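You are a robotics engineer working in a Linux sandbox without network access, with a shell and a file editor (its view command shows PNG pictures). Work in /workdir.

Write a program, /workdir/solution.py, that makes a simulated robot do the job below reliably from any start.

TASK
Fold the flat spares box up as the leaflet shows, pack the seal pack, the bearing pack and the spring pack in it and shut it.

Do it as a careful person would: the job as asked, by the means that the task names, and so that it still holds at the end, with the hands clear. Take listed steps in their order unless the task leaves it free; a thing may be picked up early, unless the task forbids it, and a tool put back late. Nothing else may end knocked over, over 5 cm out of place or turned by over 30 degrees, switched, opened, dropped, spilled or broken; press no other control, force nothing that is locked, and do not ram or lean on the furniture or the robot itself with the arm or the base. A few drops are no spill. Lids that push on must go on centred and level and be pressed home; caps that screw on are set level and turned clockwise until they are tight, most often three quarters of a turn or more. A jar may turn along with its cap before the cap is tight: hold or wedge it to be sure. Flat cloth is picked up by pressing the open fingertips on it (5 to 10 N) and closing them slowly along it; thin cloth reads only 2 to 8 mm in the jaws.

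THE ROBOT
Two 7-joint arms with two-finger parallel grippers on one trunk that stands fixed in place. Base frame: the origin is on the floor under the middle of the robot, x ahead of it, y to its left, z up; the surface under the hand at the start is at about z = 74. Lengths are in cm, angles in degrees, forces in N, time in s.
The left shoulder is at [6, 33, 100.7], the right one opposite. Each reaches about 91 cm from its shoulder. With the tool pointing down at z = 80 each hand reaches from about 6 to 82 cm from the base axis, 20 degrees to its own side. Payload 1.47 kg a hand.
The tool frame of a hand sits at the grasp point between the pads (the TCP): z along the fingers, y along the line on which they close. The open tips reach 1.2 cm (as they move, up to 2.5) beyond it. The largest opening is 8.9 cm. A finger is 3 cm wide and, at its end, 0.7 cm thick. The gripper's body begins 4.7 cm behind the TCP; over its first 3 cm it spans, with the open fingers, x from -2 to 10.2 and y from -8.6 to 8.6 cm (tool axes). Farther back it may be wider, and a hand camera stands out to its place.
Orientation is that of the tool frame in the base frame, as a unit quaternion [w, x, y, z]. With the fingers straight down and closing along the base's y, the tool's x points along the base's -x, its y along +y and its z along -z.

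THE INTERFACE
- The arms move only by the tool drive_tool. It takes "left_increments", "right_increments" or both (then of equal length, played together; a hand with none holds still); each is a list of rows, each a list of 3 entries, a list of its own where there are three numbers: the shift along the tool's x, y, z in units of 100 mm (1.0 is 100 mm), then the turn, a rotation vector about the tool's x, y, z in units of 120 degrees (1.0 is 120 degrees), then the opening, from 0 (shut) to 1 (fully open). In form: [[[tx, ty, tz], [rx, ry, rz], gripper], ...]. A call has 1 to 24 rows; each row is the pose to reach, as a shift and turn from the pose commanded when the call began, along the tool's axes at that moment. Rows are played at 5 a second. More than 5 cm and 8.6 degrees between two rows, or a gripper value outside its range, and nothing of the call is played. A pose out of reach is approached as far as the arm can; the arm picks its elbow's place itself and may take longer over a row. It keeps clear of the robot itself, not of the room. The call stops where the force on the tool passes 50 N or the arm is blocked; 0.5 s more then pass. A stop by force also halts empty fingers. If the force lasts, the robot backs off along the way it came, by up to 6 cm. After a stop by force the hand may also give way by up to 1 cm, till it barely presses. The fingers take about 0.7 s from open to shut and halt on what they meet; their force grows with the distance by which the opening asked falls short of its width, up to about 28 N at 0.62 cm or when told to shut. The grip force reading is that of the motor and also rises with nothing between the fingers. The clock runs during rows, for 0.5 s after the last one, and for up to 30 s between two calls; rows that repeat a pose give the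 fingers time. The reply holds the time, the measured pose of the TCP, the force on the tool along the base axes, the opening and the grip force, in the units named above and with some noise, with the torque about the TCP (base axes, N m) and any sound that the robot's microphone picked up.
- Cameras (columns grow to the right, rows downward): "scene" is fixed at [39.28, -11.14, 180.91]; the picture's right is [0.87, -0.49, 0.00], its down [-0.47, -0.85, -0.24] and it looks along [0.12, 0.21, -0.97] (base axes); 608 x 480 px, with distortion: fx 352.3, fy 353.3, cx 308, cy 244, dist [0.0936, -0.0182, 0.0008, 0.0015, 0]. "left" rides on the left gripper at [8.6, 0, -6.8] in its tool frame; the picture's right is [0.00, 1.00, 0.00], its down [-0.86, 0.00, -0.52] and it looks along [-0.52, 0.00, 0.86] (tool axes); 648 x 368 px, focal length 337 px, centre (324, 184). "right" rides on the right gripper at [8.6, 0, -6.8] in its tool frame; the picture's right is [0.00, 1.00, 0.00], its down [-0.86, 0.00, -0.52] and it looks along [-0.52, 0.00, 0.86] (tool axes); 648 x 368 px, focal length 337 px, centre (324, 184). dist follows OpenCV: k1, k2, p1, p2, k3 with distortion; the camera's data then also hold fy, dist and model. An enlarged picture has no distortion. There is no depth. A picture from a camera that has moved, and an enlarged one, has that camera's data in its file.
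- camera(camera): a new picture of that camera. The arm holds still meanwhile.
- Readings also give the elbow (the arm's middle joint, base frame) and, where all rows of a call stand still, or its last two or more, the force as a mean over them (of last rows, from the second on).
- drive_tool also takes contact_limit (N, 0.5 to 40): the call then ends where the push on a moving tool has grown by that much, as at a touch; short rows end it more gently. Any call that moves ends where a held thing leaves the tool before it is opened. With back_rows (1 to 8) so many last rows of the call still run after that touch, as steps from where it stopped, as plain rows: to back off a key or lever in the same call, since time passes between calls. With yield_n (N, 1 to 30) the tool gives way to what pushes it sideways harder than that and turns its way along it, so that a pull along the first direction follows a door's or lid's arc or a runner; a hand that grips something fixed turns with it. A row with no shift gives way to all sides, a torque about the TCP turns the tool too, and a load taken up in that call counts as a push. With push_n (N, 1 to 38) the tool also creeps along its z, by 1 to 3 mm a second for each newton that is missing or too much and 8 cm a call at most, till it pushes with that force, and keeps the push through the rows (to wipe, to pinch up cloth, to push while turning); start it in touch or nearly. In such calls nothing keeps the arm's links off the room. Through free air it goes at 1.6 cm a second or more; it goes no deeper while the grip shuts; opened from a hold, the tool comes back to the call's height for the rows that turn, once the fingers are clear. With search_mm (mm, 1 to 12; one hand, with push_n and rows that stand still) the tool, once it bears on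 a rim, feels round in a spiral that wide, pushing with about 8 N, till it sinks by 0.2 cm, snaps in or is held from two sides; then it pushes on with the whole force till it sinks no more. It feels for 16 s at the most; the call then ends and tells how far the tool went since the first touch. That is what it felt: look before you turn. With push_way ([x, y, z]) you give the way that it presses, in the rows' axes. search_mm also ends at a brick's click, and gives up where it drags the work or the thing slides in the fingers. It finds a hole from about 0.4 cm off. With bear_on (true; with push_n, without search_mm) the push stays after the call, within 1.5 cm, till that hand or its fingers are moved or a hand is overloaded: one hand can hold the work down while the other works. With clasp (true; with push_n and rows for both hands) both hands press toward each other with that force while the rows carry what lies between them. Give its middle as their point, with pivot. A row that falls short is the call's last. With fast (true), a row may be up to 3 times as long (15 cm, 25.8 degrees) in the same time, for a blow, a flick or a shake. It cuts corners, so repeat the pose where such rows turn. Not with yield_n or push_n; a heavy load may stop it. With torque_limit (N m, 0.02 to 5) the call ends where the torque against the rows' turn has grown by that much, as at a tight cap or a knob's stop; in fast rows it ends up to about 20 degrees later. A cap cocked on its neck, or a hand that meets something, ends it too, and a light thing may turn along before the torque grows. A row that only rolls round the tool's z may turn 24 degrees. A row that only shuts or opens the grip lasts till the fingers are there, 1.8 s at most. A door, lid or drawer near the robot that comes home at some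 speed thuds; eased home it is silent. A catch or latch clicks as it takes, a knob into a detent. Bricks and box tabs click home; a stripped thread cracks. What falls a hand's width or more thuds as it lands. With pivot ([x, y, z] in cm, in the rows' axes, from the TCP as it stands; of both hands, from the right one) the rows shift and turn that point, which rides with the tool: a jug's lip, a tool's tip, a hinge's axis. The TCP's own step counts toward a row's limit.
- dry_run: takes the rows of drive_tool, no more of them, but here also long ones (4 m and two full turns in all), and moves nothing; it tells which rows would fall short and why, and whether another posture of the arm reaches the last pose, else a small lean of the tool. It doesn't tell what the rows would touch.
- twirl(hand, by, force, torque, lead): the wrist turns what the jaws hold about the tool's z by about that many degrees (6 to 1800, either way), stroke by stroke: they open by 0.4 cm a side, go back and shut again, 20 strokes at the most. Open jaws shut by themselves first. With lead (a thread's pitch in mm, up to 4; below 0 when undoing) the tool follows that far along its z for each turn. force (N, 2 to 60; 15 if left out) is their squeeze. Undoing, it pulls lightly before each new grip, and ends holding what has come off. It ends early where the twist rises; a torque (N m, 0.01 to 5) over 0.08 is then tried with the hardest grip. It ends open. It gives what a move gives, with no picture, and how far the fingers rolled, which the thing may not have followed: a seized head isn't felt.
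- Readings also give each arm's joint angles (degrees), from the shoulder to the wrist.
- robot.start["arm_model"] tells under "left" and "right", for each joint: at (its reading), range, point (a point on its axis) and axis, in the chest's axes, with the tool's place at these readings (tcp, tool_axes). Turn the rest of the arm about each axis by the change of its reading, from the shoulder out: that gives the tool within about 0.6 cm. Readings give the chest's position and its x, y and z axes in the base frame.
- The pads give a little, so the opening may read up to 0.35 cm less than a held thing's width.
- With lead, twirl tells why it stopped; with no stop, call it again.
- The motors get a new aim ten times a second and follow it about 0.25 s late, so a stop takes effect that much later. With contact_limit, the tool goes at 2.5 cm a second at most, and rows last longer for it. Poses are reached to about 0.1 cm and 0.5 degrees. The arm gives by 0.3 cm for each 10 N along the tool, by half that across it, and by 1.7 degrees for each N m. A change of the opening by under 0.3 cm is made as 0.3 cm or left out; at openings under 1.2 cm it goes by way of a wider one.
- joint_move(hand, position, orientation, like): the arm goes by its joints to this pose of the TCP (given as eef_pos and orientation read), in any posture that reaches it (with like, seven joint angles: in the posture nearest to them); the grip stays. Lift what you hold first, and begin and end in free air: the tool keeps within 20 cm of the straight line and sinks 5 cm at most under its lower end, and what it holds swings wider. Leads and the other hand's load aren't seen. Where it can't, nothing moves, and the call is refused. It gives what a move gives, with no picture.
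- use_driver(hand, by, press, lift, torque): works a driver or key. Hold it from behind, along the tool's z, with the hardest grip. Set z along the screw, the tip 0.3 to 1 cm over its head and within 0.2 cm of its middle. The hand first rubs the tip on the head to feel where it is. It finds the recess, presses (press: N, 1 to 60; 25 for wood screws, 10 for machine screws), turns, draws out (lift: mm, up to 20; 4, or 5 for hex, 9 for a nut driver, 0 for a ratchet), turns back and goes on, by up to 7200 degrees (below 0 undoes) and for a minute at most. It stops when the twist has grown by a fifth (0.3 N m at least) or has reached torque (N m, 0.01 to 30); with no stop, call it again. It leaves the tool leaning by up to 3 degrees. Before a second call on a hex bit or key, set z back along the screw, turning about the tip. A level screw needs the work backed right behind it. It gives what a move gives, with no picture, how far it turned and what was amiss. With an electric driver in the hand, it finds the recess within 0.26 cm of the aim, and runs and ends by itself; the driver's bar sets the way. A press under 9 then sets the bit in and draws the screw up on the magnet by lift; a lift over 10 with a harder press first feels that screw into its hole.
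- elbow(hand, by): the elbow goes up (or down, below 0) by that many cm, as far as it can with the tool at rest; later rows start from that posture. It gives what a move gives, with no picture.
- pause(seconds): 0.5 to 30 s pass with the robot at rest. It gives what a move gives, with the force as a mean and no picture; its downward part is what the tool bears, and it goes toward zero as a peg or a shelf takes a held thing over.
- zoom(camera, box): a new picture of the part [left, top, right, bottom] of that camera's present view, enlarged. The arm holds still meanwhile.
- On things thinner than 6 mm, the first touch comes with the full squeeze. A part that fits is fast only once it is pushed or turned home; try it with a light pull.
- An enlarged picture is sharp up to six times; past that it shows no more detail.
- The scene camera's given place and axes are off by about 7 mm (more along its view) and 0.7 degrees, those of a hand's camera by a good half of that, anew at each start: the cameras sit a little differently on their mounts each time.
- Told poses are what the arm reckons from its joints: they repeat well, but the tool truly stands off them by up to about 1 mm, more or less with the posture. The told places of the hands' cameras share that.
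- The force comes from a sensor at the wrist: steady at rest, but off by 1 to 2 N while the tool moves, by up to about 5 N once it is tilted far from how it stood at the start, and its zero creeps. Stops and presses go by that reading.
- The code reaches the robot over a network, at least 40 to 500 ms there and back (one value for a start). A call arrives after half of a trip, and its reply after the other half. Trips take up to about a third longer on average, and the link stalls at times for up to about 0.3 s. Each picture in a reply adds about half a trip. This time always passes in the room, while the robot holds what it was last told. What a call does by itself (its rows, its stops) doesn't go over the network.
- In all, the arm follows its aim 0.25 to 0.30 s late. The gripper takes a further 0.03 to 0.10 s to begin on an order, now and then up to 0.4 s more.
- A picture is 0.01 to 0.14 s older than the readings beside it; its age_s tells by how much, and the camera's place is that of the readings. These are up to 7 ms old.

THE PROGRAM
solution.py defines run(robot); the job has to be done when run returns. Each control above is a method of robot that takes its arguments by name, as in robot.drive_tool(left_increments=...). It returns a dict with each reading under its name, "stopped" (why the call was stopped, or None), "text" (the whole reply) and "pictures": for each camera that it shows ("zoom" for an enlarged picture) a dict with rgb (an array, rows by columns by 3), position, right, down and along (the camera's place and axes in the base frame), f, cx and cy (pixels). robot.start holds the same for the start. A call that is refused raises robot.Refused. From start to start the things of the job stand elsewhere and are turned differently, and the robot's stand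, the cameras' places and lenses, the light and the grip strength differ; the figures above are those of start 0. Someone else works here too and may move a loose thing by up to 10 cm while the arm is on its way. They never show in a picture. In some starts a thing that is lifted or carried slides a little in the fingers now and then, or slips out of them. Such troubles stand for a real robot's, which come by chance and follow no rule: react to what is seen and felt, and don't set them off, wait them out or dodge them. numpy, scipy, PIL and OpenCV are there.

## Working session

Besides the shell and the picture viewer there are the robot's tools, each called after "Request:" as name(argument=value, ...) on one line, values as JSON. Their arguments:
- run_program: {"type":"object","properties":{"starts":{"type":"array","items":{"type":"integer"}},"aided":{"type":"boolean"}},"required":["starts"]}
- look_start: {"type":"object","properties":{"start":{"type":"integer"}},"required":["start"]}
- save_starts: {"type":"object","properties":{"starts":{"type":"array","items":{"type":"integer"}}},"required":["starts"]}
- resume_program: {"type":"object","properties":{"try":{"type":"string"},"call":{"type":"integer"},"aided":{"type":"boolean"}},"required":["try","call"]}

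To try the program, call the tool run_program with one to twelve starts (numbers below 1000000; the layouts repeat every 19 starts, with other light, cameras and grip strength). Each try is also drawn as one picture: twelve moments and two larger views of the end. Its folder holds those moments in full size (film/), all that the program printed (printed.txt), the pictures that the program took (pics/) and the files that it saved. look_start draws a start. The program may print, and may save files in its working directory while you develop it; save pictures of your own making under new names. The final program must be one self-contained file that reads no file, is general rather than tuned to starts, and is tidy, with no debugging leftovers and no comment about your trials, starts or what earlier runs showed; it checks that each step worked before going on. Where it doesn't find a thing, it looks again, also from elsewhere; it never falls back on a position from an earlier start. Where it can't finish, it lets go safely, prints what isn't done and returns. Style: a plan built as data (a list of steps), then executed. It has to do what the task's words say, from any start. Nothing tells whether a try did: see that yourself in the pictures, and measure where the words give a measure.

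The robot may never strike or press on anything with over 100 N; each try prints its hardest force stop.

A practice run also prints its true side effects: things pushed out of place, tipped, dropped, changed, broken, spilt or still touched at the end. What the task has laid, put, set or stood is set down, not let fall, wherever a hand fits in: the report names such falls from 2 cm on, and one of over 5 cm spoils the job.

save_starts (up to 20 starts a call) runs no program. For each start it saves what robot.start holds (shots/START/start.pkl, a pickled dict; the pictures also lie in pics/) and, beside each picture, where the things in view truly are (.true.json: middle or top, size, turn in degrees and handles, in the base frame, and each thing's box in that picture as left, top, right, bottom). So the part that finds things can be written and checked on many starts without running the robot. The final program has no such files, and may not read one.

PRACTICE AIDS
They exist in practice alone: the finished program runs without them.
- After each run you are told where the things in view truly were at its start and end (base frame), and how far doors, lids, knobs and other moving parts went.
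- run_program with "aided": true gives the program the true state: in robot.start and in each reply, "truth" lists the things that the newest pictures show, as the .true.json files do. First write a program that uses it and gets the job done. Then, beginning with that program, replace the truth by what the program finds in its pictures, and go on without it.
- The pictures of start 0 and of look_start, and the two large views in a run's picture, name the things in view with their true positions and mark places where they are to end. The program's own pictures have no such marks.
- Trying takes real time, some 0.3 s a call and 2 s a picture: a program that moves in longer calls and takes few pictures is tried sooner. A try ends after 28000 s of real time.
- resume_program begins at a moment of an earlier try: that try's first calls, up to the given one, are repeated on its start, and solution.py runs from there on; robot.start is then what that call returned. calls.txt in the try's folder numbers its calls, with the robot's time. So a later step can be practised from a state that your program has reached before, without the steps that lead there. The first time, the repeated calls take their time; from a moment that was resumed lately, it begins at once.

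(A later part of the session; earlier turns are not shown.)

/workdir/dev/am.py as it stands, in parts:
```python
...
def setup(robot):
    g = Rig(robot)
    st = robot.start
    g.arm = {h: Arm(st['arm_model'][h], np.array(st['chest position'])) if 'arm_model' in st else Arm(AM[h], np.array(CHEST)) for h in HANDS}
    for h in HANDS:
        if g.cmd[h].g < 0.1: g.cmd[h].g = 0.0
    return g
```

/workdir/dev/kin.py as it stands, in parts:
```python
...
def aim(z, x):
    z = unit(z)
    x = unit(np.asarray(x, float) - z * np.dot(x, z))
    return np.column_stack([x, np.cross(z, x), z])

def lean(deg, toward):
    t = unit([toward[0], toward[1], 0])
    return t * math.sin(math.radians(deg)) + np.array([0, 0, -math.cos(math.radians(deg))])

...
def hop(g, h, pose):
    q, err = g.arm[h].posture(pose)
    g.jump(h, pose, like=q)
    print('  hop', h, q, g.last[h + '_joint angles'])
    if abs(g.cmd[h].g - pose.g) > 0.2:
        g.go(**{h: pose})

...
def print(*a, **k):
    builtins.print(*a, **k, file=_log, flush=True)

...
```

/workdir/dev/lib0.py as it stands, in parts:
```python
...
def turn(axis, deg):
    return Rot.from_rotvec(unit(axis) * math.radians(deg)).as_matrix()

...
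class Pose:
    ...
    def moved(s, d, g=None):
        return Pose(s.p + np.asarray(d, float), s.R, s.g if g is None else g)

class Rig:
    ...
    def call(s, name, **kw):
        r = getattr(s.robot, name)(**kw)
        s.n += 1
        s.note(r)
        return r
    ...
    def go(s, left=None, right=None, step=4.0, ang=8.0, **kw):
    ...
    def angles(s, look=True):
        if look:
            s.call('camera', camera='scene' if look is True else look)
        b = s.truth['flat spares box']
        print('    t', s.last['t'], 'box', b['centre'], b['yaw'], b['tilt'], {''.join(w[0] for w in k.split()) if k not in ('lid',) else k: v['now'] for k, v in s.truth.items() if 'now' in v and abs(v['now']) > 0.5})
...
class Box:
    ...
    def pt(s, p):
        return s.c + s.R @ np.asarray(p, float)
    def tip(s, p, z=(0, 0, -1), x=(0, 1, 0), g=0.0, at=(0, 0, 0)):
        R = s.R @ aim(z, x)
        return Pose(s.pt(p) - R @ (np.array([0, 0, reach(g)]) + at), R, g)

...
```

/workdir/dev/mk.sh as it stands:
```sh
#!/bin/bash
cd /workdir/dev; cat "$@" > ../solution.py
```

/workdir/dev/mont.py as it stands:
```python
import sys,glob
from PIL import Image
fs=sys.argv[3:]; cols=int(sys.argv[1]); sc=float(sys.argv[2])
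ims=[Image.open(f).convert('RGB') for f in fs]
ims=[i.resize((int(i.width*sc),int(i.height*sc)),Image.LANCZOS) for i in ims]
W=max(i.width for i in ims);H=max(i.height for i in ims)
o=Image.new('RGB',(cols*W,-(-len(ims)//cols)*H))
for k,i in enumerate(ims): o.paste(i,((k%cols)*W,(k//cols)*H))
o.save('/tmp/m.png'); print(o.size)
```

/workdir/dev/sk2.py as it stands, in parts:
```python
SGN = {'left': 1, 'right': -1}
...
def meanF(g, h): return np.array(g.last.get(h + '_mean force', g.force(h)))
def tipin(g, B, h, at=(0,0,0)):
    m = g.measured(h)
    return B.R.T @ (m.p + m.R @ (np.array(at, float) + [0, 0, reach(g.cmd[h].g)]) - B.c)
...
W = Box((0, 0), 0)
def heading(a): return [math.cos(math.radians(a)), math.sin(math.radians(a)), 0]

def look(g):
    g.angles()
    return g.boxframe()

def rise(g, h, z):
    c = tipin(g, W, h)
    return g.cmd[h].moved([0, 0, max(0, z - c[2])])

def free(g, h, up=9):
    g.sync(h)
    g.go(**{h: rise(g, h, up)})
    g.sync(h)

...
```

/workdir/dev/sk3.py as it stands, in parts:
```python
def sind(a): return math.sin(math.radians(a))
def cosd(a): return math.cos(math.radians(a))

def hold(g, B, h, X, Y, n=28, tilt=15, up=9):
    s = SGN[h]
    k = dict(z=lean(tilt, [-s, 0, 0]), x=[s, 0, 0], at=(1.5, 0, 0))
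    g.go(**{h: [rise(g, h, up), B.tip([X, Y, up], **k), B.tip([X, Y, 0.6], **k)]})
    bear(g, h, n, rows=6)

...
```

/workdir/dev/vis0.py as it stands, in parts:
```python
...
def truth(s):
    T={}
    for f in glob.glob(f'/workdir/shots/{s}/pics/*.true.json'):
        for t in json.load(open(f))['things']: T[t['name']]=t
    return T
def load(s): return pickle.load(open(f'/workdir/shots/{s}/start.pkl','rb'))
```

```bash
cd /workdir; tail -8 runs/026_start16/calls.txt | cut -c1-200; ls pics runs/002_start0/pics | head -40; python3 - <<'E'
import json
d=json.load(open('shots/16/pics/000_scene.true.json'))
for t in d['things']: print(t)
print({k:v for k,v in d.items() if k!='things'})
E
```

```text
171 288.1 s drive_tool
172 288.2 s camera
173 288.4 s camera
174 290.7 s drive_tool
175 292.0 s drive_tool
176 292.1 s camera
177 292.2 s camera
178 293.4 s pause
pics:

runs/002_start0/pics:
000_left.json
000_left.png
000_right.json
000_right.png
000_scene.json
000_scene.png
001_zoom.json
001_zoom.png
002_zoom.json
002_zoom.png
003_zoom.json
003_zoom.png
004_zoom.json
004_zoom.png
005_zoom.json
005_zoom.png
006_zoom.json
006_zoom.png
{'name': 'flat spares box', 'centre': [51.6, 16.2, 74.1], 'size': [20.3, 12.8, 0.3], 'yaw': 82.0, 'tilt': 0, 'foot_top_z': [74.0, 74.3], 'box': [242, 195, 327, 257]}
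{'name': 'seal pack', 'centre': [42.5, 41.0, 74.9], 'size': [4.6, 7.0, 1.8], 'yaw': -66.0, 'tilt': 0, 'foot_top_z': [74.0, 75.8], 'box': [232, 309, 240, 314]}
{'name': 'flat spares box inside', 'top': [51.5, 16.2, 74.3], 'size': [17.6, 9.1], 'yaw': 82.0}
{'name': 'bearing pack', 'centre': [46.4, -3.4, 74.9], 'size': [4.8, 4.8, 1.8], 'yaw': 140.0, 'tilt': 0, 'foot_top_z': [74.0, 75.8], 'box': [337, 187, 356, 207]}
{'name': 'spring pack', 'centre': [44.4, -21.2, 74.9], 'size': [4.0, 7.5, 1.8], 'yaw': -146.0, 'tilt': 0, 'foot_top_z': [74.0, 75.8], 'box': [386, 155, 403, 172]}
{'name': 'flat spares box left side', 'centre': [50.0, 3.7, 74.1], 'moves': 'turns', 'axis': [-0.99, 0.13, 0.0], 'pivot': [50.3, 6.1, 74.1], 'now': 0.0, 'shut_open': [90.0, 0.0], 'box': [300, 185, 340, 228]}
{'name': 'flat spares box left back ear', 'centre': [41.3, 4.9, 74.1], 'handles': [[39.4, 6.1, 74.1]], 'moves': 'turns', 'axis': [0.13, 0.99, 0.0], 'pivot': [43.9, 4.5, 74.1], 'now': 0.0, 'shut_open': [90.0, 0.0], 'box': [327, 219, 349, 243]}
{'name': 'flat spares box left front ear', 'centre': [58.9, 2.6, 74.1], 'handles': [[61.3, 3.2, 74.1]], 'moves': 'turns', 'axis': [-0.13, -0.99, 0.0], 'pivot': [56.0, 2.9, 74.1], 'now': -0.0, 'shut_open': [90.0, 0.0], 'box': [288, 171, 312, 194]}
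{'name': 'flat spares box left lid wing', 'centre': [32.9, 7.1, 74.1], 'handles': [[31.6, 5.9, 74.1]], 'moves': 'turns', 'axis': [-0.99, 0.13, 0.0], 'pivot': [33.4, 8.9, 74.1], 'now': 0.0, 'shut_open': [90.0, 0.0], 'box': [338, 244, 369, 275]}
{'name': 'flat spares box right lid wing', 'centre': [35.9, 29.9, 74.1], 'handles': [[35.0, 31.4, 74.1]], 'moves': 'turns', 'axis': [0.99, -0.13, 0.0], 'pivot': [35.9, 28.1, 74.1], 'now': 0.0, 'shut_open': [90.0, 0.0]}
{'name': 'flat spares box right back ear', 'centre': [44.6, 29.8, 74.1], 'handles': [[42.5, 29.6, 74.1]], 'moves': 'turns', 'axis': [0.13, 0.99, 0.0], 'pivot': [47.3, 29.5, 74.1], 'now': 0.0, 'shut_open': [90.0, 0.0]}
{'name': 'flat spares box lid', 'centre': [34.7, 18.5, 74.1], 'moves': 'turns', 'axis': [0.13, 0.99, 0.0], 'pivot': [40.5, 17.7, 74.1], 'now': -0.0, 'shut_open': [90.0, 0.0], 'box': [312, 244, 363, 307]}
{'name': 'flat spares box back wall', 'centre': [42.9, 17.4, 74.1], 'moves': 'turns', 'axis': [0.13, 0.99, 0.0], 'pivot': [45.3, 17.0, 74.1], 'now': -0.0, 'shut_open': [90.0, 0.0], 'box': [298, 230, 338, 260]}
{'name': 'flat spares box lid flap', 'centre': [26.9, 19.5, 74.1], 'handles': [[25.7, 19.7, 74.1]], 'moves': 'turns', 'axis': [0.13, 0.99, 0.0], 'pivot': [28.8, 19.2, 74.1], 'now': -0.0, 'shut_open': [90.0, 0.0], 'box': [325, 278, 368, 318]}
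{'name': 'flat spares box front wall', 'centre': [60.4, 15.0, 74.1], 'moves': 'turns', 'axis': [-0.13, -0.99, 0.0], 'pivot': [58.0, 15.3, 74.1], 'now': -0.0, 'shut_open': [90.0, 0.0], 'box': [231, 181, 299, 238]}
{'name': 'flat spares box right side', 'centre': [53.3, 28.6, 74.1], 'moves': 'turns', 'axis': [0.99, -0.13, 0.0], 'pivot': [53.0, 26.2, 74.1], 'now': 0.0, 'shut_open': [90.0, 0.0], 'box': [228, 238, 256, 278]}
{'time_s': 0.0}
```

```bash
cd /workdir; python3 dev/mont.py 3 0.8 runs/002_start0/pics/00[1-6]_zoom.png; cat > dev/e14.py <<'E'
def run(robot):
    g = setup(robot)
    B = look(g); h = 'right'; s = -1
    T = lambda X, z: B.tip([X, -6.1, z], x=[-1, 0, 0])
    def rep(tag):
        p = tipin(g, B, h); F = B.R.T @ meanF(g, h)
        print(f'  {tag}: {p} F {F}', [l for l in g.last['text'].splitlines() if 'sound' in l or 'click' in l or 'heard' in l])
    g.go(**{h: [T(-4, 8), T(-4, 6)]})
    for z in (5.2, 4.9, 4.6, 4.3, 4.0, 3.6, 3.2):
        g.go(**{h: [T(-4, z)] * 3}); rep(z); g.angles()
    g.go(**{h: [T(-4, 8)] * 3}); rep('off'); g.angles()
    g.go(**{h: B.tip([-4, 2, 12], z=lean(25, [0, -1, 0]), x=[-0.3, 1, 0])} ) if False else None
    g.call('camera', camera='left')
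    g.call('camera', camera='right')
    g.call('pause', seconds=0.5); print('calls', g.n)
E
dev/mk.sh lib0.py kin.py am.py sk2.py sk3.py e14.py
```

```text
(1458, 768)
```

View /tmp/m.png

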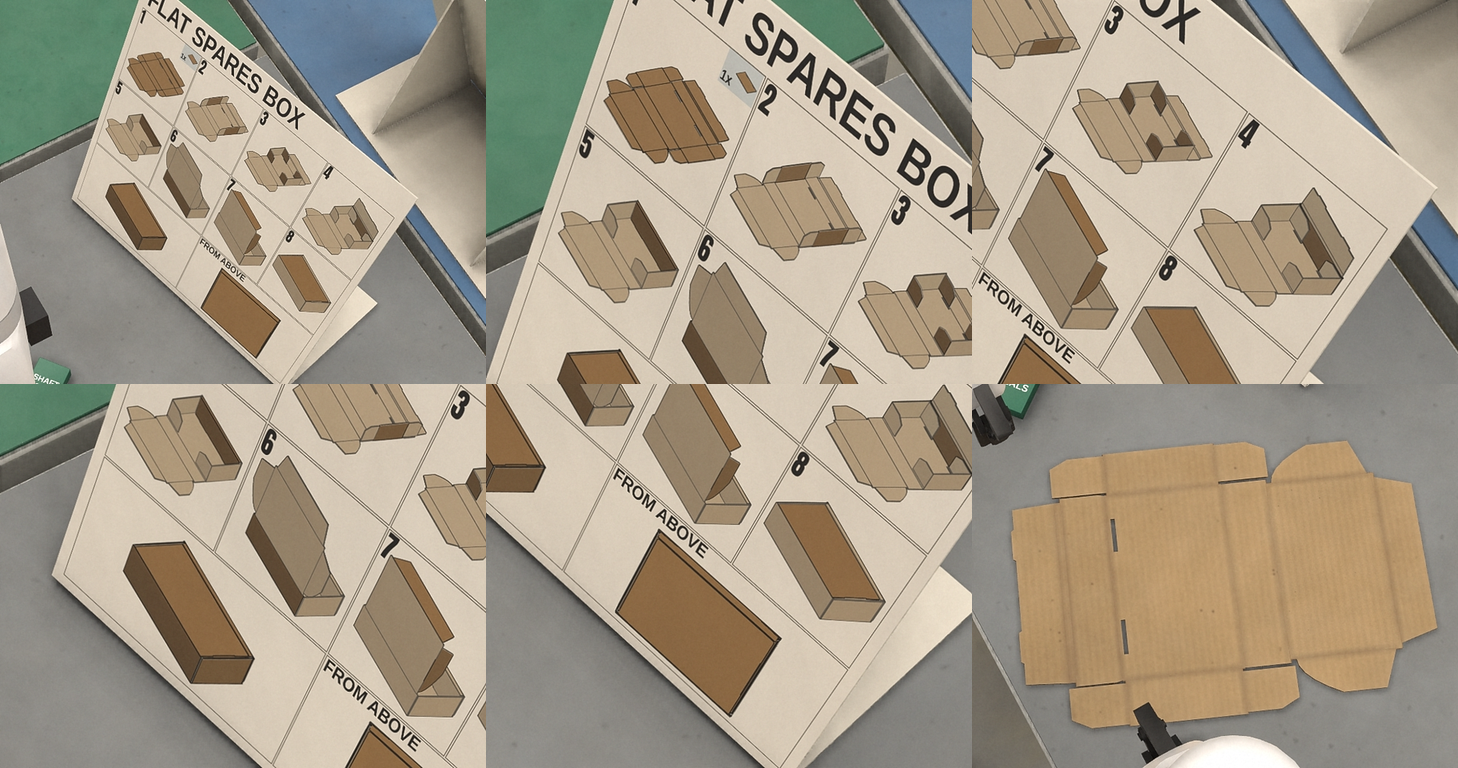

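Request:
resume_program(try="026_start16", call=178, aided=true)

```text
start 16: the program ran to its end; ended at 307 s after 21 calls; force stops 0; side effects: sb box is still touched; picture: runs/027_start16/film.png
truly, at the start (base frame, cm): flat spares box middle [51.6, 16.2, 74.1], turned 82.0 degrees; seal pack middle [42.5, 41.0, 74.9], turned -66.0 degrees; flat spares box inside top [51.5, 16.2, 74.3], turned 82.0 degrees; bearing pack middle [46.4, -3.4, 74.9], turned 140.0 degrees; spring pack middle [44.4, -21.2, 74.9], turned -146.0 degrees; flat spares box left side middle [50.0, 3.7, 74.1], turned to 0.0 degrees (shut 90.0, open 0.0); flat spares box left back ear middle [41.3, 4.9, 74.1], turned to 0.0 degrees (shut 90.0, open 0.0); flat spares box left front ear middle [58.9, 2.6, 74.1], turned to -0.0 degrees (shut 90.0, open 0.0); flat spares box left lid wing middle [32.9, 7.1, 74.1], turned to 0.0 degrees (shut 90.0, open 0.0); flat spares box right lid wing middle [35.9, 29.9, 74.1], turned to 0.0 degrees (shut 90.0, open 0.0); flat spares box right back ear middle [44.6, 29.8, 74.1], turned to 0.0 degrees (shut 90.0, open 0.0); flat spares box lid middle [34.7, 18.5, 74.1], turned to -0.0 degrees (shut 90.0, open 0.0); flat spares box back wall middle [42.9, 17.4, 74.1], turned to -0.0 degrees (shut 90.0, open 0.0); flat spares box lid flap middle [26.9, 19.5, 74.1], turned to -0.0 degrees (shut 90.0, open 0.0); flat spares box front wall middle [60.4, 15.0, 74.1], turned to -0.0 degrees (shut 90.0, open 0.0); flat spares box right side middle [53.3, 28.6, 74.1], turned to 0.0 degrees (shut 90.0, open 0.0)
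truly, at the end (base frame, cm): flat spares box middle [54.7, -6.4, 74.1], turned 90.0 degrees; seal pack middle [42.5, 41.0, 74.9], turned -66.0 degrees; flat spares box inside top [54.5, -6.4, 74.3], turned 90.0 degrees; bearing pack middle [55.2, -32.1, 74.9], turned 90.0 degrees; spring pack middle [45.0, -34.0, 74.9], turned -90.0 degrees; flat spares box right back ear middle [48.0, 1.2, 76.6], turned to 77.6 degrees (shut 90.0, open 0.0); flat spares box back wall middle [45.9, -6.4, 74.2], turned to 0.0 degrees (shut 90.0, open 0.0); flat spares box wall top middle [60.8, -6.4, 79.0], turned to 80.8 degrees (shut 90.0, open 0.0); flat spares box left front ear middle [60.8, -13.7, 76.6], turned to 89.6 degrees (shut 90.0, open 0.0); flat spares box inner wall middle [60.4, -6.4, 76.7], turned to 98.2 degrees (shut 90.0, open 0.0); flat spares box right side middle [54.7, 3.8, 76.6], turned to 88.8 degrees (shut 90.0, open 0.0); flat spares box front wall middle [61.1, -6.4, 76.6], turned to 89.5 degrees (shut 90.0, open 0.0); flat spares box left back ear middle [48.1, -13.9, 76.6], turned to 79.2 degrees (shut 90.0, open 0.0); flat spares box left side middle [54.7, -16.6, 76.6], turned to 88.7 degrees (shut 90.0, open 0.0); flat spares box lid middle [37.6, -6.4, 74.2], turned to -0.1 degrees (shut 90.0, open 0.0); flat spares box right lid wing middle [37.3, 5.1, 74.2], turned to 0.0 degrees (shut 90.0, open 0.0)
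truly, parts that move: flat spares box left side turns from 90 (shut) to 0 (open) degrees: 0 at the start, 0 to 90.2 on the way, 88.7 at the end; flat spares box left back ear turns from 90 (shut) to 0 (open) degrees: 0 at the start, 0 to 79.2 on the way, 79.2 at the end; flat spares box left front ear turns from 90 (shut) to 0 (open) degrees: -0 at the start, -0 to 117.1 on the way, 89.6 at the end; flat spares box left lid wing turns from 90 (shut) to 0 (open) degrees: 0 at the start, 0 to 0 on the way, 0 at the end; flat spares box right lid wing turns from 90 (shut) to 0 (open) degrees: 0 at the start, 0 to 0 on the way, 0 at the end; flat spares box right back ear turns from 90 (shut) to 0 (open) degrees: 0 at the start, 0 to 77.6 on the way, 77.6 at the end; flat spares box lid turns from 90 (shut) to 0 (open) degrees: -0 at the start, -0.1 to -0 on the way, -0.1 at the end; flat spares box back wall turns from 90 (shut) to 0 (open) degrees: -0 at the start, -0 to 0.1 on the way, 0 at the end
```

```bash
cd /workdir; dev/lg | cut -c1-220; dev/hp 2 1 2
```

```text
runs/027_start16
    t 293.4 box [54.7, -6.4, 74.1] 90.0 0 {'rbe': 77.6, 'wt': 77.2, 'rs': 88.9, 'iw': 101.8, 'fw': 89.6, 'lbe': 79.2, 'lfe': 89.6, 'rfe': 89.6, 'ls': 88.8}
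  5.2: [-3.97 -6.1   5.18] F [ 0.06  0.15 -0.09] []
    t 296.3 box [54.7, -6.4, 74.1] 90.0 0 {'rbe': 77.6, 'wt': 77.5, 'rs': 88.8, 'iw': 101.5, 'fw': 89.6, 'lbe': 79.2, 'lfe': 89.6, 'rfe': 89.6, 'ls': 88.7}
  4.9: [-3.96 -6.12  5.09] F [-0.43  1.11  2.94] []
    t 297.7 box [54.7, -6.4, 74.1] 90.0 0 {'rbe': 77.6, 'wt': 79.5, 'rs': 88.8, 'iw': 99.5, 'fw': 89.5, 'lbe': 79.2, 'lfe': 89.6, 'rfe': 89.6, 'ls': 88.7}
  4.6: [-3.95 -6.17  5.05] F [-1.05  2.74  6.98] ['heard: click, click']
    t 299.0 box [54.7, -6.4, 74.1] 90.0 0 {'rbe': 77.6, 'wt': 80.7, 'rs': 88.8, 'iw': 98.4, 'fw': 89.4, 'lbe': 79.2, 'lfe': 89.6, 'rfe': 89.6, 'ls': 88.7}
  4.3: [-3.91 -6.25  5.  ] F [-1.7   4.2  11.26] []
    t 300.4 box [54.7, -6.4, 74.1] 90.0 0 {'rbe': 77.6, 'wt': 80.7, 'rs': 88.8, 'iw': 98.4, 'fw': 89.4, 'lbe': 79.2, 'lfe': 89.6, 'rfe': 89.6, 'ls': 88.7}
  4.0: [-3.9  -6.3   4.98] F [-1.69  4.1  14.98] []
    t 301.8 box [54.7, -6.4, 74.1] 90.0 0 {'rbe': 77.6, 'wt': 80.7, 'rs': 88.8, 'iw': 98.4, 'fw': 89.4, 'lbe': 79.2, 'lfe': 89.6, 'rfe': 89.6, 'ls': 88.7}
  3.6: [-3.9  -6.31  4.97] F [-2.83  6.63 20.25] []
    t 303.1 box [54.7, -6.4, 74.1] 90.0 0 {'rbe': 77.6, 'wt': 80.7, 'rs': 88.8, 'iw': 98.4, 'fw': 89.4, 'lbe': 79.2, 'lfe': 89.6, 'rfe': 89.6, 'ls': 88.7}
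  3.2: [-3.88 -6.42  4.97] F [-3.96  9.68 26.48] []
    t 304.4 box [54.7, -6.4, 74.1] 90.0 0 {'rbe': 77.6, 'wt': 80.7, 'rs': 88.8, 'iw': 98.3, 'fw': 89.3, 'lbe': 79.2, 'lfe': 89.6, 'rfe': 89.6, 'ls': 88.7}
  off: [-3.98 -6.1   7.94] F [-0.12  0.37  0.14] []
    t 306.0 box [54.7, -6.4, 74.1] 90.0 0 {'rbe': 77.6, 'wt': 80.8, 'rs': 88.8, 'iw': 98.2, 'fw': 89.5, 'lbe': 79.2, 'lfe': 89.6, 'rfe': 89.6, 'ls': 88.7}
calls 21
(1296, 368)
```

View /tmp/m.png

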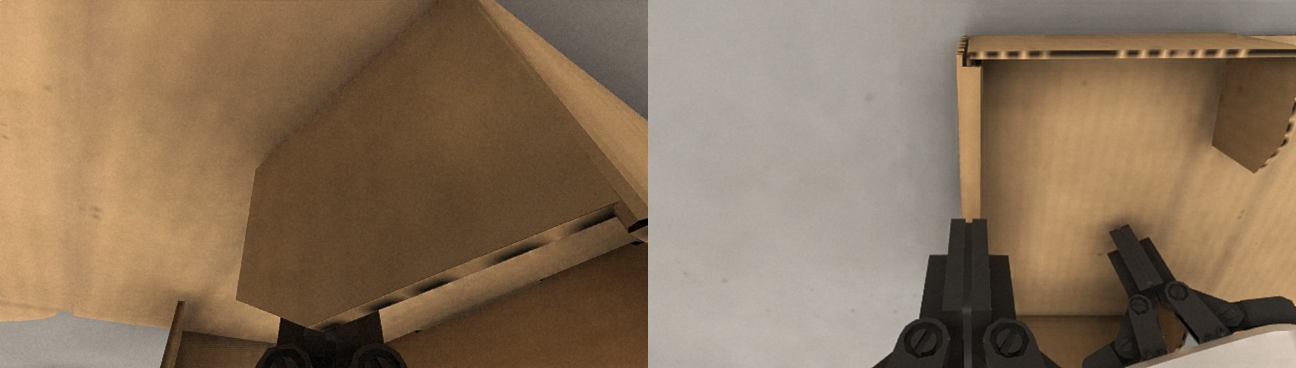

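```bash
cd /workdir; tail -2 runs/027_start16/calls.txt; cat > dev/sk4.py <<'E'
def heard(g): return [l for l in g.last['text'].splitlines() if 'heard' in l]

def side_grip(B, h, th, Y=-2.0, z=1.8, gap=0, pre=0, follow=1.0, lift=0.0):
    s = SGN[h]
    T = turn([1, 0, 0], -th)
    piv = np.array([0, 6.4, 0.14])
    A = turn([1, 0, 0], -(th * follow + pre))
    c = piv + T @ (np.array([s * 10.15, Y, z + 1.2]) - piv) + [0, 0, lift]
    R = B.R @ A @ aim([0, 0, -1], [0, -1, 0])
    return Pose(B.pt(c) - R[:, 2] * 1.26, R, gap)

def lidframe(g):
    t = g.truth['lid']; a = t['axis']
    yaw = math.degrees(math.atan2(a[1], a[0]))
    return Box(np.array(t['pivot'][:2]) - 11.2 * np.array([-sind(yaw), cosd(yaw)]), yaw)

def fold_over(g, B, h, hinge, out, L, over=170, dwell=10, pre=1.3, sign=1):
    hinge, out = np.array([*hinge, 0.0]), np.array([*out, 0.0])
    at = np.array([-1.5 * sign, 0, 0])
    T = lambda d, z: B.tip(hinge + out * d + [0, 0, z], x=out * sign, at=at)
    def rep(tag):
        p = tipin(g, B, h, at) - hinge; F = B.R.T @ meanF(g, h)
        print(f'  {tag}: d {p@out:.2f} z {p[2]:.2f} Fout {F@out:.1f} Fz {F[2]:.1f}', heard(g)); g.angles()
    g.go(**{h: [rise(g, h, 9), T(L + 1.2, 9), T(L + 1.2, 1)]})
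    g.go(**{h: [T(L + 0.8, -0.1)] + [T(L - pre, -0.05)] * 3}, step=0.5); rep('pre')
    way = lambda t: T((L - pre) * cosd(t), (L - pre / 2) * sind(t))
    g.go(**{h: [way(t) for t in (2, 4, 7, 10, 14, 18, 22, 22, 22)]}); rep('22')
    g.go(**{h: [way(t) for t in (28, 35, 42, 49, 56, 62, 62, 62)]}); rep('62')
    arc = lambda t, r, off=0.15: T(r * cosd(t) + off * sind(t), 0.14 + r * sind(t) - off * cosd(t))
    g.go(**{h: [arc(55, L + 0.3, 0), T(L + 0.8, 2.0), T(L + 0.8, 0.6)]}); rep('set')
    r = L - 1.0
    g.go(**{h: [T(1.2, 0.7), T(0.3, r - 0.6), arc(100, r), arc(120, r)] + [arc(140, r)] * 3}, step=0.7); rep('140')
    g.go(**{h: [arc(155, r)] * 3}, step=0.7); rep('155')
    g.go(**{h: [arc(over, r)] * 3}, step=0.7); rep('over')
    g.go(**{h: [arc(over + 15, r)] * 3}, step=0.7); rep('more')
    g.call('pause', seconds=dwell)
    g.go(**{h: [arc(150, r), arc(130, r), arc(110, r), arc(90, r), T(1.8, r), T(1.8, 7)]}, step=1.2); rep('off')
E
cat > dev/e15.py <<'E'
def run(robot):
    g = setup(robot)
    free(g, 'left', 12)
    g.go(left=W.tip([50, 18, 14], x=heading(90)))
    B = look(g); h = 'right'
    def rep(tag):
        print(f'  {tag}: F {B.R.T @ meanF(g, h)} T {B.R.T @ g.last[h + "_torque"]} gap', g.last[h + '_finger_gap'], g.last[h + '_joint angles'], heard(g)); g.angles()
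    pre = -10
    g.go(right=[rise(g, h, 9), side_grip(B, h, 0, gap=3, lift=7, pre=pre), side_grip(B, h, 0, gap=3, pre=pre)])
    g.go(right=[side_grip(B, h, 0, pre=pre)] * 4); rep('grip')
    C = Box((65, -8), 90)
    g.go(right=[side_grip(B, h, 0, lift=0.2, pre=pre), side_grip(C, h, 0, lift=0.2, pre=pre)] + [side_grip(C, h, 0, pre=pre)] * 3, step=1.5); rep('moved')
    B = C
    hold(g, B, 'left', 4, 16.5); rep('held')
    for ths in ((5, 10, 15, 20), (27, 34, 41, 48), (55, 62, 69, 76), (82, 88, 90)):
        g.go(right=[side_grip(B, h, t, pre=pre, follow=0.85) for t in ths + ths[-1:] * 2]); rep(ths[-1])
    g.call('camera', camera='left')
    g.go(right=[side_grip(B, h, t, pre=pre, follow=0.85) for t in (80, 70, 60, 50, 50, 50)]); rep(50)
    q = side_grip(B, h, 50, pre=pre, follow=0.85, gap=3)
    g.go(right=[q] * 3); g.go(right=q.moved(-q.R[:, 2] * 6)); rep('free')
    g.call('pause', seconds=0.5); print('calls', g.n)
E
dev/mk.sh lib0.py kin.py am.py sk2.py sk3.py sk4.py e15.py
```

```text
198 306.3 s camera
199 307.4 s pause
```

Request:
resume_program(try="027_start16", call=199, aided=true)

```text
start 16: the program ran to its end; ended at 339 s after 26 calls; force stops 0; side effects: sb box lid is still touched; picture: runs/028_start16/film.png
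truly, at the start (base frame, cm): flat spares box middle [51.6, 16.2, 74.1], turned 82.0 degrees; seal pack middle [42.5, 41.0, 74.9], turned -66.0 degrees; flat spares box inside top [51.5, 16.2, 74.3], turned 82.0 degrees; bearing pack middle [46.4, -3.4, 74.9], turned 140.0 degrees; spring pack middle [44.4, -21.2, 74.9], turned -146.0 degrees; flat spares box left side middle [50.0, 3.7, 74.1], turned to 0.0 degrees (shut 90.0, open 0.0); flat spares box left back ear middle [41.3, 4.9, 74.1], turned to 0.0 degrees (shut 90.0, open 0.0); flat spares box left front ear middle [58.9, 2.6, 74.1], turned to -0.0 degrees (shut 90.0, open 0.0); flat spares box left lid wing middle [32.9, 7.1, 74.1], turned to 0.0 degrees (shut 90.0, open 0.0); flat spares box right lid wing middle [35.9, 29.9, 74.1], turned to 0.0 degrees (shut 90.0, open 0.0); flat spares box right back ear middle [44.6, 29.8, 74.1], turned to 0.0 degrees (shut 90.0, open 0.0); flat spares box lid middle [34.7, 18.5, 74.1], turned to -0.0 degrees (shut 90.0, open 0.0); flat spares box back wall middle [42.9, 17.4, 74.1], turned to -0.0 degrees (shut 90.0, open 0.0); flat spares box lid flap middle [26.9, 19.5, 74.1], turned to -0.0 degrees (shut 90.0, open 0.0); flat spares box front wall middle [60.4, 15.0, 74.1], turned to -0.0 degrees (shut 90.0, open 0.0); flat spares box right side middle [53.3, 28.6, 74.1], turned to 0.0 degrees (shut 90.0, open 0.0)
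truly, at the end (base frame, cm): flat spares box middle [64.5, -8.1, 78.0], turned 91.0 degrees; seal pack middle [42.5, 41.0, 74.9], turned -66.0 degrees; flat spares box inside top [64.3, -8.1, 78.1], turned 91.0 degrees; bearing pack middle [55.2, -32.1, 74.9], turned 90.0 degrees; spring pack middle [45.0, -34.0, 74.9], turned -90.0 degrees; flat spares box lid middle [48.3, -8.4, 74.1], turned to 6.5 degrees (shut 90.0, open 0.0); flat spares box back wall middle [56.6, -8.3, 74.4], turned to 24.8 degrees (shut 90.0, open 0.0); flat spares box right lid wing middle [47.8, 3.0, 74.2], turned to 0.4 degrees (shut 90.0, open 0.0); flat spares box lid flap middle [40.5, -8.6, 74.1], turned to 0.0 degrees (shut 90.0, open 0.0); flat spares box right back ear middle [57.5, -0.7, 76.7], turned to 80.5 degrees (shut 90.0, open 0.0); flat spares box left side middle [63.4, -18.2, 80.1], turned to 91.1 degrees (shut 90.0, open 0.0); flat spares box left back ear middle [58.1, -15.6, 76.8], turned to 86.1 degrees (shut 90.0, open 0.0); flat spares box left front ear middle [68.6, -15.2, 83.2], turned to 89.6 degrees (shut 90.0, open 0.0); flat spares box wall top middle [67.1, -8.0, 85.4], turned to 77.8 degrees (shut 90.0, open 0.0); flat spares box left lid wing middle [48.3, -19.9, 74.2], turned to 0.5 degrees (shut 90.0, open 0.0); flat spares box inner wall middle [68.0, -8.0, 83.2], turned to 101.1 degrees (shut 90.0, open 0.0)
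truly, parts that move: flat spares box left side turns from 90 (shut) to 0 (open) degrees: 0 at the start, 0 to 91.1 on the way, 91.1 at the end; flat spares box left back ear turns from 90 (shut) to 0 (open) degrees: 0 at the start, 0 to 88.3 on the way, 86.1 at the end; flat spares box left front ear turns from 90 (shut) to 0 (open) degrees: -0 at the start, -0 to 89.6 on the way, 89.6 at the end; flat spares box left lid wing turns from 90 (shut) to 0 (open) degrees: 0 at the start, 0 to 0.5 on the way, 0.5 at the end; flat spares box right lid wing turns from 90 (shut) to 0 (open) degrees: 0 at the start, 0 to 0.4 on the way, 0.4 at the end; flat spares box right back ear turns from 90 (shut) to 0 (open) degrees: 0 at the start, 0 to 87.3 on the way, 80.5 at the end; flat spares box lid turns from 90 (shut) to 0 (open) degrees: -0 at the start, -0.1 to 17.9 on the way, 6.5 at the end; flat spares box back wall turns from 90 (shut) to 0 (open) degrees: -0 at the start, -0.1 to 64.5 on the way, 24.8 at the end
```

```bash
cd /workdir; dev/lg | cut -c1-220
```

```text
runs/028_start16
    t 310.5 box [54.4, -6.3, 74.1] 90.0 0 {'rbe': 77.6, 'wt': 80.8, 'lfe': 89.6, 'iw': 98.2, 'rs': 88.8, 'fw': 89.5, 'lbe': 79.2, 'ls': 88.7}
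  grip: F [0.16 0.01 0.33] T [-0.09 -0.09 -0.04] gap 0.27 [13.4, 32.6, 4.1, 102.5, 1.0, 54.5, 16.1] []
    t 315.8 box [54.4, -6.4, 74.2] 90.0 0 {'rbe': 77.5, 'wt': 80.8, 'lfe': 89.6, 'iw': 98.2, 'rs': 88.8, 'fw': 89.5, 'lbe': 79.2, 'ls': 89.3}
  moved: F [-0.16  0.26  0.49] T [ 0.   -0.08  0.03] gap 0.27 [11.1, 52.1, 2.7, 68.4, 0.1, 69.2, 12.6] []
    t 319.0 box [65.0, -8.0, 74.2] 90.0 0 {'rbe': 77.5, 'wt': 80.8, 'lfe': 89.6, 'iw': 98.2, 'rs': 88.8, 'fw': 89.5, 'lbe': 79.2, 'ls': 89.6}
  held: F [-1.22 -1.7  -0.42] T [-0.19 -0.04  0.05] gap 0.27 [11.1, 51.9, 2.6, 68.7, 0.0, 68.8, 12.6] []
    t 323.6 box [65.1, -8.2, 74.2] 90.0 0 {'rbe': 77.5, 'wt': 80.8, 'lfe': 89.6, 'iw': 98.2, 'rs': 88.8, 'fw': 89.5, 'lbe': 79.2, 'ls': 89.9}
  20: F [-1.82 -3.45 -0.06] T [-0.16 -0.04  0.1 ] gap 0.32 [13.9, 33.2, 0.5, 99.8, -3.6, 39.7, 16.8] []
    t 325.8 box [65.1, -8.2, 76.0] 90.0 13 {'rbe': 77.5, 'bw': 7.8, 'wt': 80.8, 'lfe': 89.6, 'iw': 98.2, 'rs': 88.8, 'fw': 89.5, 'lbe': 79.1, 'ls': 90.2, 'lid': 5.1}
  48: F [ -3.88 -10.2    4.61] T [-0.52 -0.04  0.27] gap 0.32 [35.4, 20.4, -23.0, 128.8, -25.8, 0.8, 41.5] []
    t 327.7 box [63.8, -8.2, 79.3] 90.0 36 {'rbe': 77.9, 'bw': 19.8, 'wt': 80.8, 'lfe': 89.6, 'iw': 98.2, 'rs': 88.8, 'fw': 89.5, 'lbe': 79.9, 'ls': 89.1, 'lid': 16.5}
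  76: F [ -5.7  -11.16  16.51] T [-0.65 -0.02  0.09] gap 0.32 [84.1, 49.2, -66.5, 148.0, -9.3, -40.6, 57.2] []
    t 329.7 box [61.4, -8.3, 81.4] 90.0 64 {'rbe': 85.0, 'bw': 46.2, 'wt': 77.8, 'lfe': 89.6, 'iw': 101.1, 'rs': 88.2, 'fw': 89.6, 'lbe': 87.2, 'ls': 90.5, 'lid': 17.9}
  90: F [-3.6  -6.64  3.06] T [-0.56 -0.    0.14] gap 0.27 [88.8, 64.8, -60.6, 152.0, 10.5, -54.3, 61.2] []
    t 331.4 box [59.7, -8.3, 81.8] 90.0 81 {'rbe': 87.3, 'bw': 64.5, 'wt': 77.8, 'lfe': 89.6, 'iw': 101.1, 'rs': 88.2, 'fw': 89.6, 'lbe': 88.3, 'ls': 90.6, 'lid': 16.2}
  50: F [-2.24  4.04 -0.17] T [0.33 0.05 0.13] gap 0.32 [36.4, 19.9, -24.1, 130.3, -32.3, 0.8, 47.5] []
    t 334.3 box [63.5, -8.1, 79.2] 91.0 45 {'rbe': 84.1, 'bw': 39.2, 'wt': 77.8, 'lfe': 89.6, 'iw': 101.1, 'rs': 88.5, 'fw': 89.6, 'lbe': 87.3, 'ls': 91.1, 'lid': 5.8}
  free: F [-0.8 -0.2 -0.4] T [ 0.03 -0.09  0.08] gap 2.99 [41.5, 7.8, -27.9, 135.6, -36.9, 7.3, 50.1] []
    t 338.0 box [64.5, -8.1, 78.0] 91.0 31 {'rbe': 80.5, 'bw': 24.8, 'wt': 77.8, 'lfe': 89.6, 'iw': 101.1, 'rs': 88.5, 'fw': 89.6, 'lbe': 86.1, 'ls': 91.1, 'lid': 6.5}
calls 26
```

View /workdir/runs/028_start16/film.png

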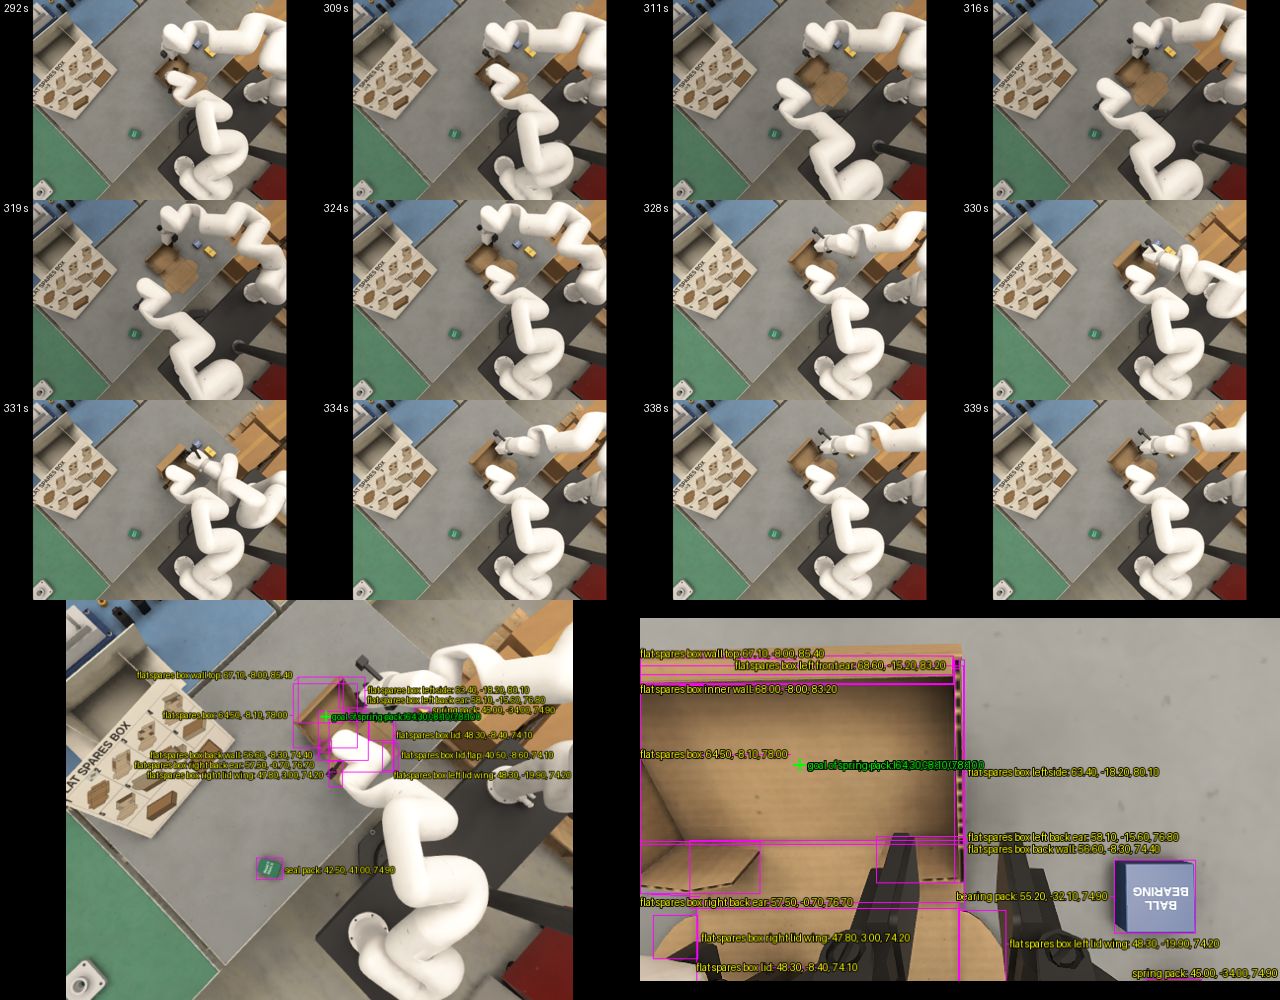

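```bash
cd /workdir; tail -1 runs/028_start16/calls.txt; cat > dev/e16.py <<'E'
def run(robot):
    g = setup(robot)
    g.go(right=g.cmd['right'].moved([0, -6, 6]))
    hop(g, 'right', W.tip([48, -28, 14], x=heading(-90)))
    g.angles(); B = lidframe(g)
    fold_over(g, B, 'right', (-9.7, 18.5), (-1, 0), 3.6, dwell=15)
    g.call('camera', camera='right')
    print('calls', g.n)
    free(g, 'left'); g.angles(); B = lidframe(g)
    hold(g, B, 'left', 3, 13); g.angles(); B = lidframe(g)
    g.go(right=[rise(g, 'right', 9), B.tip([-4, 29, 9], x=[-1, 0, 0])])
    hop(g, 'right', B.tip([-4, 29, 9], x=[0, 1, 0]))
    fold_over(g, B, 'right', (-3, 23.01), (0, 1), 3.9, dwell=15)
    g.call('camera', camera='right')
    g.call('pause', seconds=0.5); print('calls', g.n)
E
dev/mk.sh lib0.py kin.py am.py sk2.py sk3.py sk4.py e16.py
```

```text
225 339.3 s pause
```

Request:
resume_program(try="028_start16", call=225, aided=true)

```text
start 16: the program ran to its end; ended at 433 s after 54 calls; force stops 1, the hardest at 50 N; side effects: sb box lid is still touched; picture: runs/029_start16/film.png
truly, at the start (base frame, cm): flat spares box middle [51.6, 16.2, 74.1], turned 82.0 degrees; seal pack middle [42.5, 41.0, 74.9], turned -66.0 degrees; flat spares box inside top [51.5, 16.2, 74.3], turned 82.0 degrees; bearing pack middle [46.4, -3.4, 74.9], turned 140.0 degrees; spring pack middle [44.4, -21.2, 74.9], turned -146.0 degrees; flat spares box left side middle [50.0, 3.7, 74.1], turned to 0.0 degrees (shut 90.0, open 0.0); flat spares box left back ear middle [41.3, 4.9, 74.1], turned to 0.0 degrees (shut 90.0, open 0.0); flat spares box left front ear middle [58.9, 2.6, 74.1], turned to -0.0 degrees (shut 90.0, open 0.0); flat spares box left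 lid wing middle [32.9, 7.1, 74.1], turned to 0.0 degrees (shut 90.0, open 0.0); flat spares box right lid wing middle [35.9, 29.9, 74.1], turned to 0.0 degrees (shut 90.0, open 0.0); flat spares box right back ear middle [44.6, 29.8, 74.1], turned to 0.0 degrees (shut 90.0, open 0.0); flat spares box lid middle [34.7, 18.5, 74.1], turned to -0.0 degrees (shut 90.0, open 0.0); flat spares box back wall middle [42.9, 17.4, 74.1], turned to -0.0 degrees (shut 90.0, open 0.0); flat spares box lid flap middle [26.9, 19.5, 74.1], turned to -0.0 degrees (shut 90.0, open 0.0); flat spares box front wall middle [60.4, 15.0, 74.1], turned to -0.0 degrees (shut 90.0, open 0.0); flat spares box right side middle [53.3, 28.6, 74.1], turned to 0.0 degrees (shut 90.0, open 0.0)
truly, at the end (base frame, cm): flat spares box middle [66.0, -7.8, 77.9], turned 93.0 degrees; seal pack middle [42.5, 41.0, 74.9], turned -66.0 degrees; flat spares box inside top [65.8, -7.8, 77.9], turned 93.0 degrees; bearing pack middle [55.2, -32.1, 74.9], turned 90.0 degrees; spring pack middle [45.0, -34.0, 74.9], turned -90.0 degrees; flat spares box back wall middle [58.1, -8.2, 74.4], turned to 24.5 degrees (shut 90.0, open 0.0); flat spares box lid middle [49.8, -8.6, 74.1], turned to 5.7 degrees (shut 90.0, open 0.0); flat spares box right back ear middle [58.8, -0.6, 76.7], turned to 80.5 degrees (shut 90.0, open 0.0); flat spares box lid flap middle [42.0, -9.0, 74.3], turned to 5.6 degrees (shut 90.0, open 0.0); flat spares box left back ear middle [59.8, -15.6, 76.7], turned to 85.5 degrees (shut 90.0, open 0.0); flat spares box right lid wing middle [48.9, 2.8, 74.2], turned to 0.5 degrees (shut 90.0, open 0.0); flat spares box left lid wing middle [50.0, -17.9, 75.9], turned to 103.4 degrees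 (shut 90.0, open 0.0); flat spares box right side middle [64.3, 2.3, 79.9], turned to 88.5 degrees (shut 90.0, open 0.0); flat spares box left side middle [65.3, -18.0, 79.9], turned to 90.8 degrees (shut 90.0, open 0.0); flat spares box inner wall middle [69.6, -7.6, 83.0], turned to 100.8 degrees (shut 90.0, open 0.0); flat spares box wall top middle [68.8, -7.7, 85.1], turned to 78.2 degrees (shut 90.0, open 0.0)
truly, parts that move: flat spares box left side turns from 90 (shut) to 0 (open) degrees: 0 at the start, 0 to 90.9 on the way, 90.8 at the end; flat spares box left back ear turns from 90 (shut) to 0 (open) degrees: 0 at the start, 0 to 88.7 on the way, 85.5 at the end; flat spares box left front ear turns from 90 (shut) to 0 (open) degrees: -0 at the start, -0 to 89.6 on the way, 89.6 at the end; flat spares box left lid wing turns from 90 (shut) to 0 (open) degrees: 0 at the start, 0 to 172 on the way, 103.4 at the end; flat spares box right lid wing turns from 90 (shut) to 0 (open) degrees: 0 at the start, 0 to 0.5 on the way, 0.5 at the end; flat spares box right back ear turns from 90 (shut) to 0 (open) degrees: 0 at the start, 0 to 88 on the way, 80.5 at the end; flat spares box lid turns from 90 (shut) to 0 (open) degrees: -0 at the start, -0.1 to 19.1 on the way, 5.7 at the end; flat spares box back wall turns from 90 (shut) to 0 (open) degrees: -0 at the start, -0.1 to 71.9 on the way, 24.5 at the end
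```

```bash
cd /workdir; dev/lg | cut -c1-220 | sed -E "s/'(rbe|lbe|wt|iw|rs|ls|fw|lfe|rfe)': [0-9.]+,? ?//g"; dev/hp 2 1 2
```

```text
runs/029_start16
  hop right [  6.46  -4.24   0.28 132.6    0.03  51.64  96.71] [14.7, -4.3, -7.9, 132.8, -0.7, 51.4, 97.2]
    t 343.3 box [64.2, -8.1, 78.4] 91.0 35 {'lid': 6.8, 'bw': 28.6, }
  pre: d 3.83 z -0.10 Fout 24.8 Fz 5.0 []
    t 347.6 box [64.2, -8.0, 78.4] 91.0 35 {'lid': 6.8, 'bw': 28.6, }
  22: d 3.57 z 0.89 Fout 23.1 Fz 1.3 []
    t 350.1 box [64.3, -8.0, 78.4] 91.0 35 {'lid': 6.8, 'bw': 28.6, 'llw': 14.7, }
  62: d 1.22 z 2.63 Fout 4.1 Fz 1.4 []
    t 352.5 box [64.3, -8.0, 78.4] 91.0 35 {'lid': 6.8, 'bw': 28.6, 'llw': 70.2, }
  set: d 4.41 z 0.66 Fout 0.3 Fz 0.0 []
    t 353.8 box [64.3, -8.0, 78.4] 91.0 35 {'lid': 6.8, 'bw': 28.6, 'llw': 34.0, }
  140: d -1.82 z 2.06 Fout 3.3 Fz 1.8 []
    t 357.8 box [64.3, -8.0, 78.4] 91.0 35 {'lid': 6.8, 'bw': 28.6, 'llw': 131.1, }
  155: d -2.31 z 1.55 Fout 2.9 Fz 2.2 []
    t 359.1 box [64.3, -8.0, 78.4] 91.0 35 {'lid': 6.8, 'bw': 28.6, 'llw': 146.6, }
  over: d -2.63 z 0.92 Fout 2.2 Fz 2.9 []
    t 360.4 box [64.3, -8.0, 78.4] 91.0 35 {'lid': 6.8, 'bw': 28.6, 'llw': 162.9, }
  more: d -2.74 z 0.52 Fout 2.2 Fz 8.3 []
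    t 361.8 box [64.3, -8.0, 78.4] 91.0 35 {'lid': 6.8, 'bw': 28.6, 'llw': 172.0, }
  off: d 1.74 z 7.07 Fout 0.2 Fz -0.1 []
    t 380.4 box [64.3, -8.0, 78.4] 91.0 35 {'lid': 6.8, 'bw': 28.6, 'llw': 103.5, }
calls 25
    t 381.9 box [65.6, -8.0, 74.1] 91.0 0 {'lid': 6.9, 'bw': 27.1, 'llw': 103.5, }
    t 385.7 box [64.8, -8.2, 78.0] 91.0 31 {'lid': 6.5, 'bw': 24.5, 'llw': 103.5, }
  hop right [  33.66   -8.73    0.    146.85    0.01   41.88 -146.93] [37.2, -8.6, -3.5, 146.7, -0.7, 42.0, -146.3]
  pre: d 3.43 z -0.09 Fout 18.0 Fz 11.2 []
    t 397.6 box [65.3, -8.3, 78.0] 91.0 31 {'lid': 6.4, 'bw': 24.5, 'llw': 103.5, }
  22: d 3.14 z 0.67 Fout 10.7 Fz -1.3 []
    t 400.1 box [65.6, -8.1, 77.8] 92.0 30 {'lid': 6.4, 'bw': 24.5, 'lf': 7.4, 'llw': 103.5, }
   stopped: stopped in row 8 (left hand): the force on the tool passed its limit a []
  62: d 2.12 z 2.26 Fout 14.8 Fz -0.2 []
    t 402.4 box [66.0, -7.8, 77.8] 93.0 30 {'lid': 5.6, 'bw': 24.5, 'lf': 6.4, 'llw': 103.5, }
  set: d 4.72 z 0.56 Fout 0.2 Fz -0.1 []
    t 403.8 box [66.0, -7.8, 77.8] 93.0 30 {'lid': 5.7, 'bw': 24.5, 'lf': 6.4, 'llw': 103.5, }
  140: d -2.18 z 2.16 Fout 0.2 Fz -0.2 []
    t 407.9 box [66.0, -7.8, 77.9] 93.0 30 {'lid': 5.7, 'bw': 24.5, 'lf': 6.1, 'llw': 103.5, }
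  155: d -2.59 z 1.56 Fout 0.1 Fz -0.3 []
    t 409.4 box [66.0, -7.8, 77.9] 93.0 30 {'lid': 5.7, 'bw': 24.5, 'lf': 6.1, 'llw': 103.5, }
  over: d -2.77 z 0.81 Fout 0.3 Fz -0.1 []
    t 411.0 box [66.0, -7.8, 77.9] 93.0 30 {'lid': 5.7, 'bw': 24.5, 'lf': 6.1, 'llw': 103.5, }
  more: d -2.89 z 0.25 Fout 2.0 Fz 3.8 []
    t 412.7 box [66.0, -7.8, 77.9] 93.0 30 {'lid': 5.7, 'bw': 24.5, 'lf': 2.6, 'llw': 103.5, }
  off: d 1.85 z 7.05 Fout 0.1 Fz -0.2 []
    t 431.3 box [66.0, -7.8, 77.8] 93.0 30 {'lid': 5.7, 'bw': 24.5, 'lf': 5.6, 'llw': 103.4, }
calls 54
(1296, 368)
```

```bash
cd /workdir; ls runs/029_start16/film; ls runs/029_start16/pics | grep png | tr '\n' ' '; python3 - <<'E'
import cv2,glob,numpy as np
fs=sorted(glob.glob('/workdir/runs/029_start16/pics/*_scene.png'))
ims=[cv2.resize(cv2.imread(f)[40:340,200:500],None,fx=2,fy=2,interpolation=cv2.INTER_CUBIC) for f in (fs[3],fs[14])]
cv2.imwrite('/tmp/m.png',np.hstack(ims))
E
```

```text
00_306s.png
01_342s.png
02_348s.png
03_354s.png
04_359s.png
05_362s.png
06_382s.png
07_398s.png
08_403s.png
09_410s.png
10_413s.png
11_433s.png
268_scene.png 271_scene.png 273_scene.png 275_scene.png 277_scene.png 279_scene.png 281_scene.png 283_scene.png 285_scene.png 288_scene.png 289_right.png 291_scene.png 294_scene.png 299_scene.png 301_scene.png 303_scene.png 305_scene.png 307_scene.png 309_scene.png 311_scene.png 313_scene.png 316_scene.png 317_right.png 
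```

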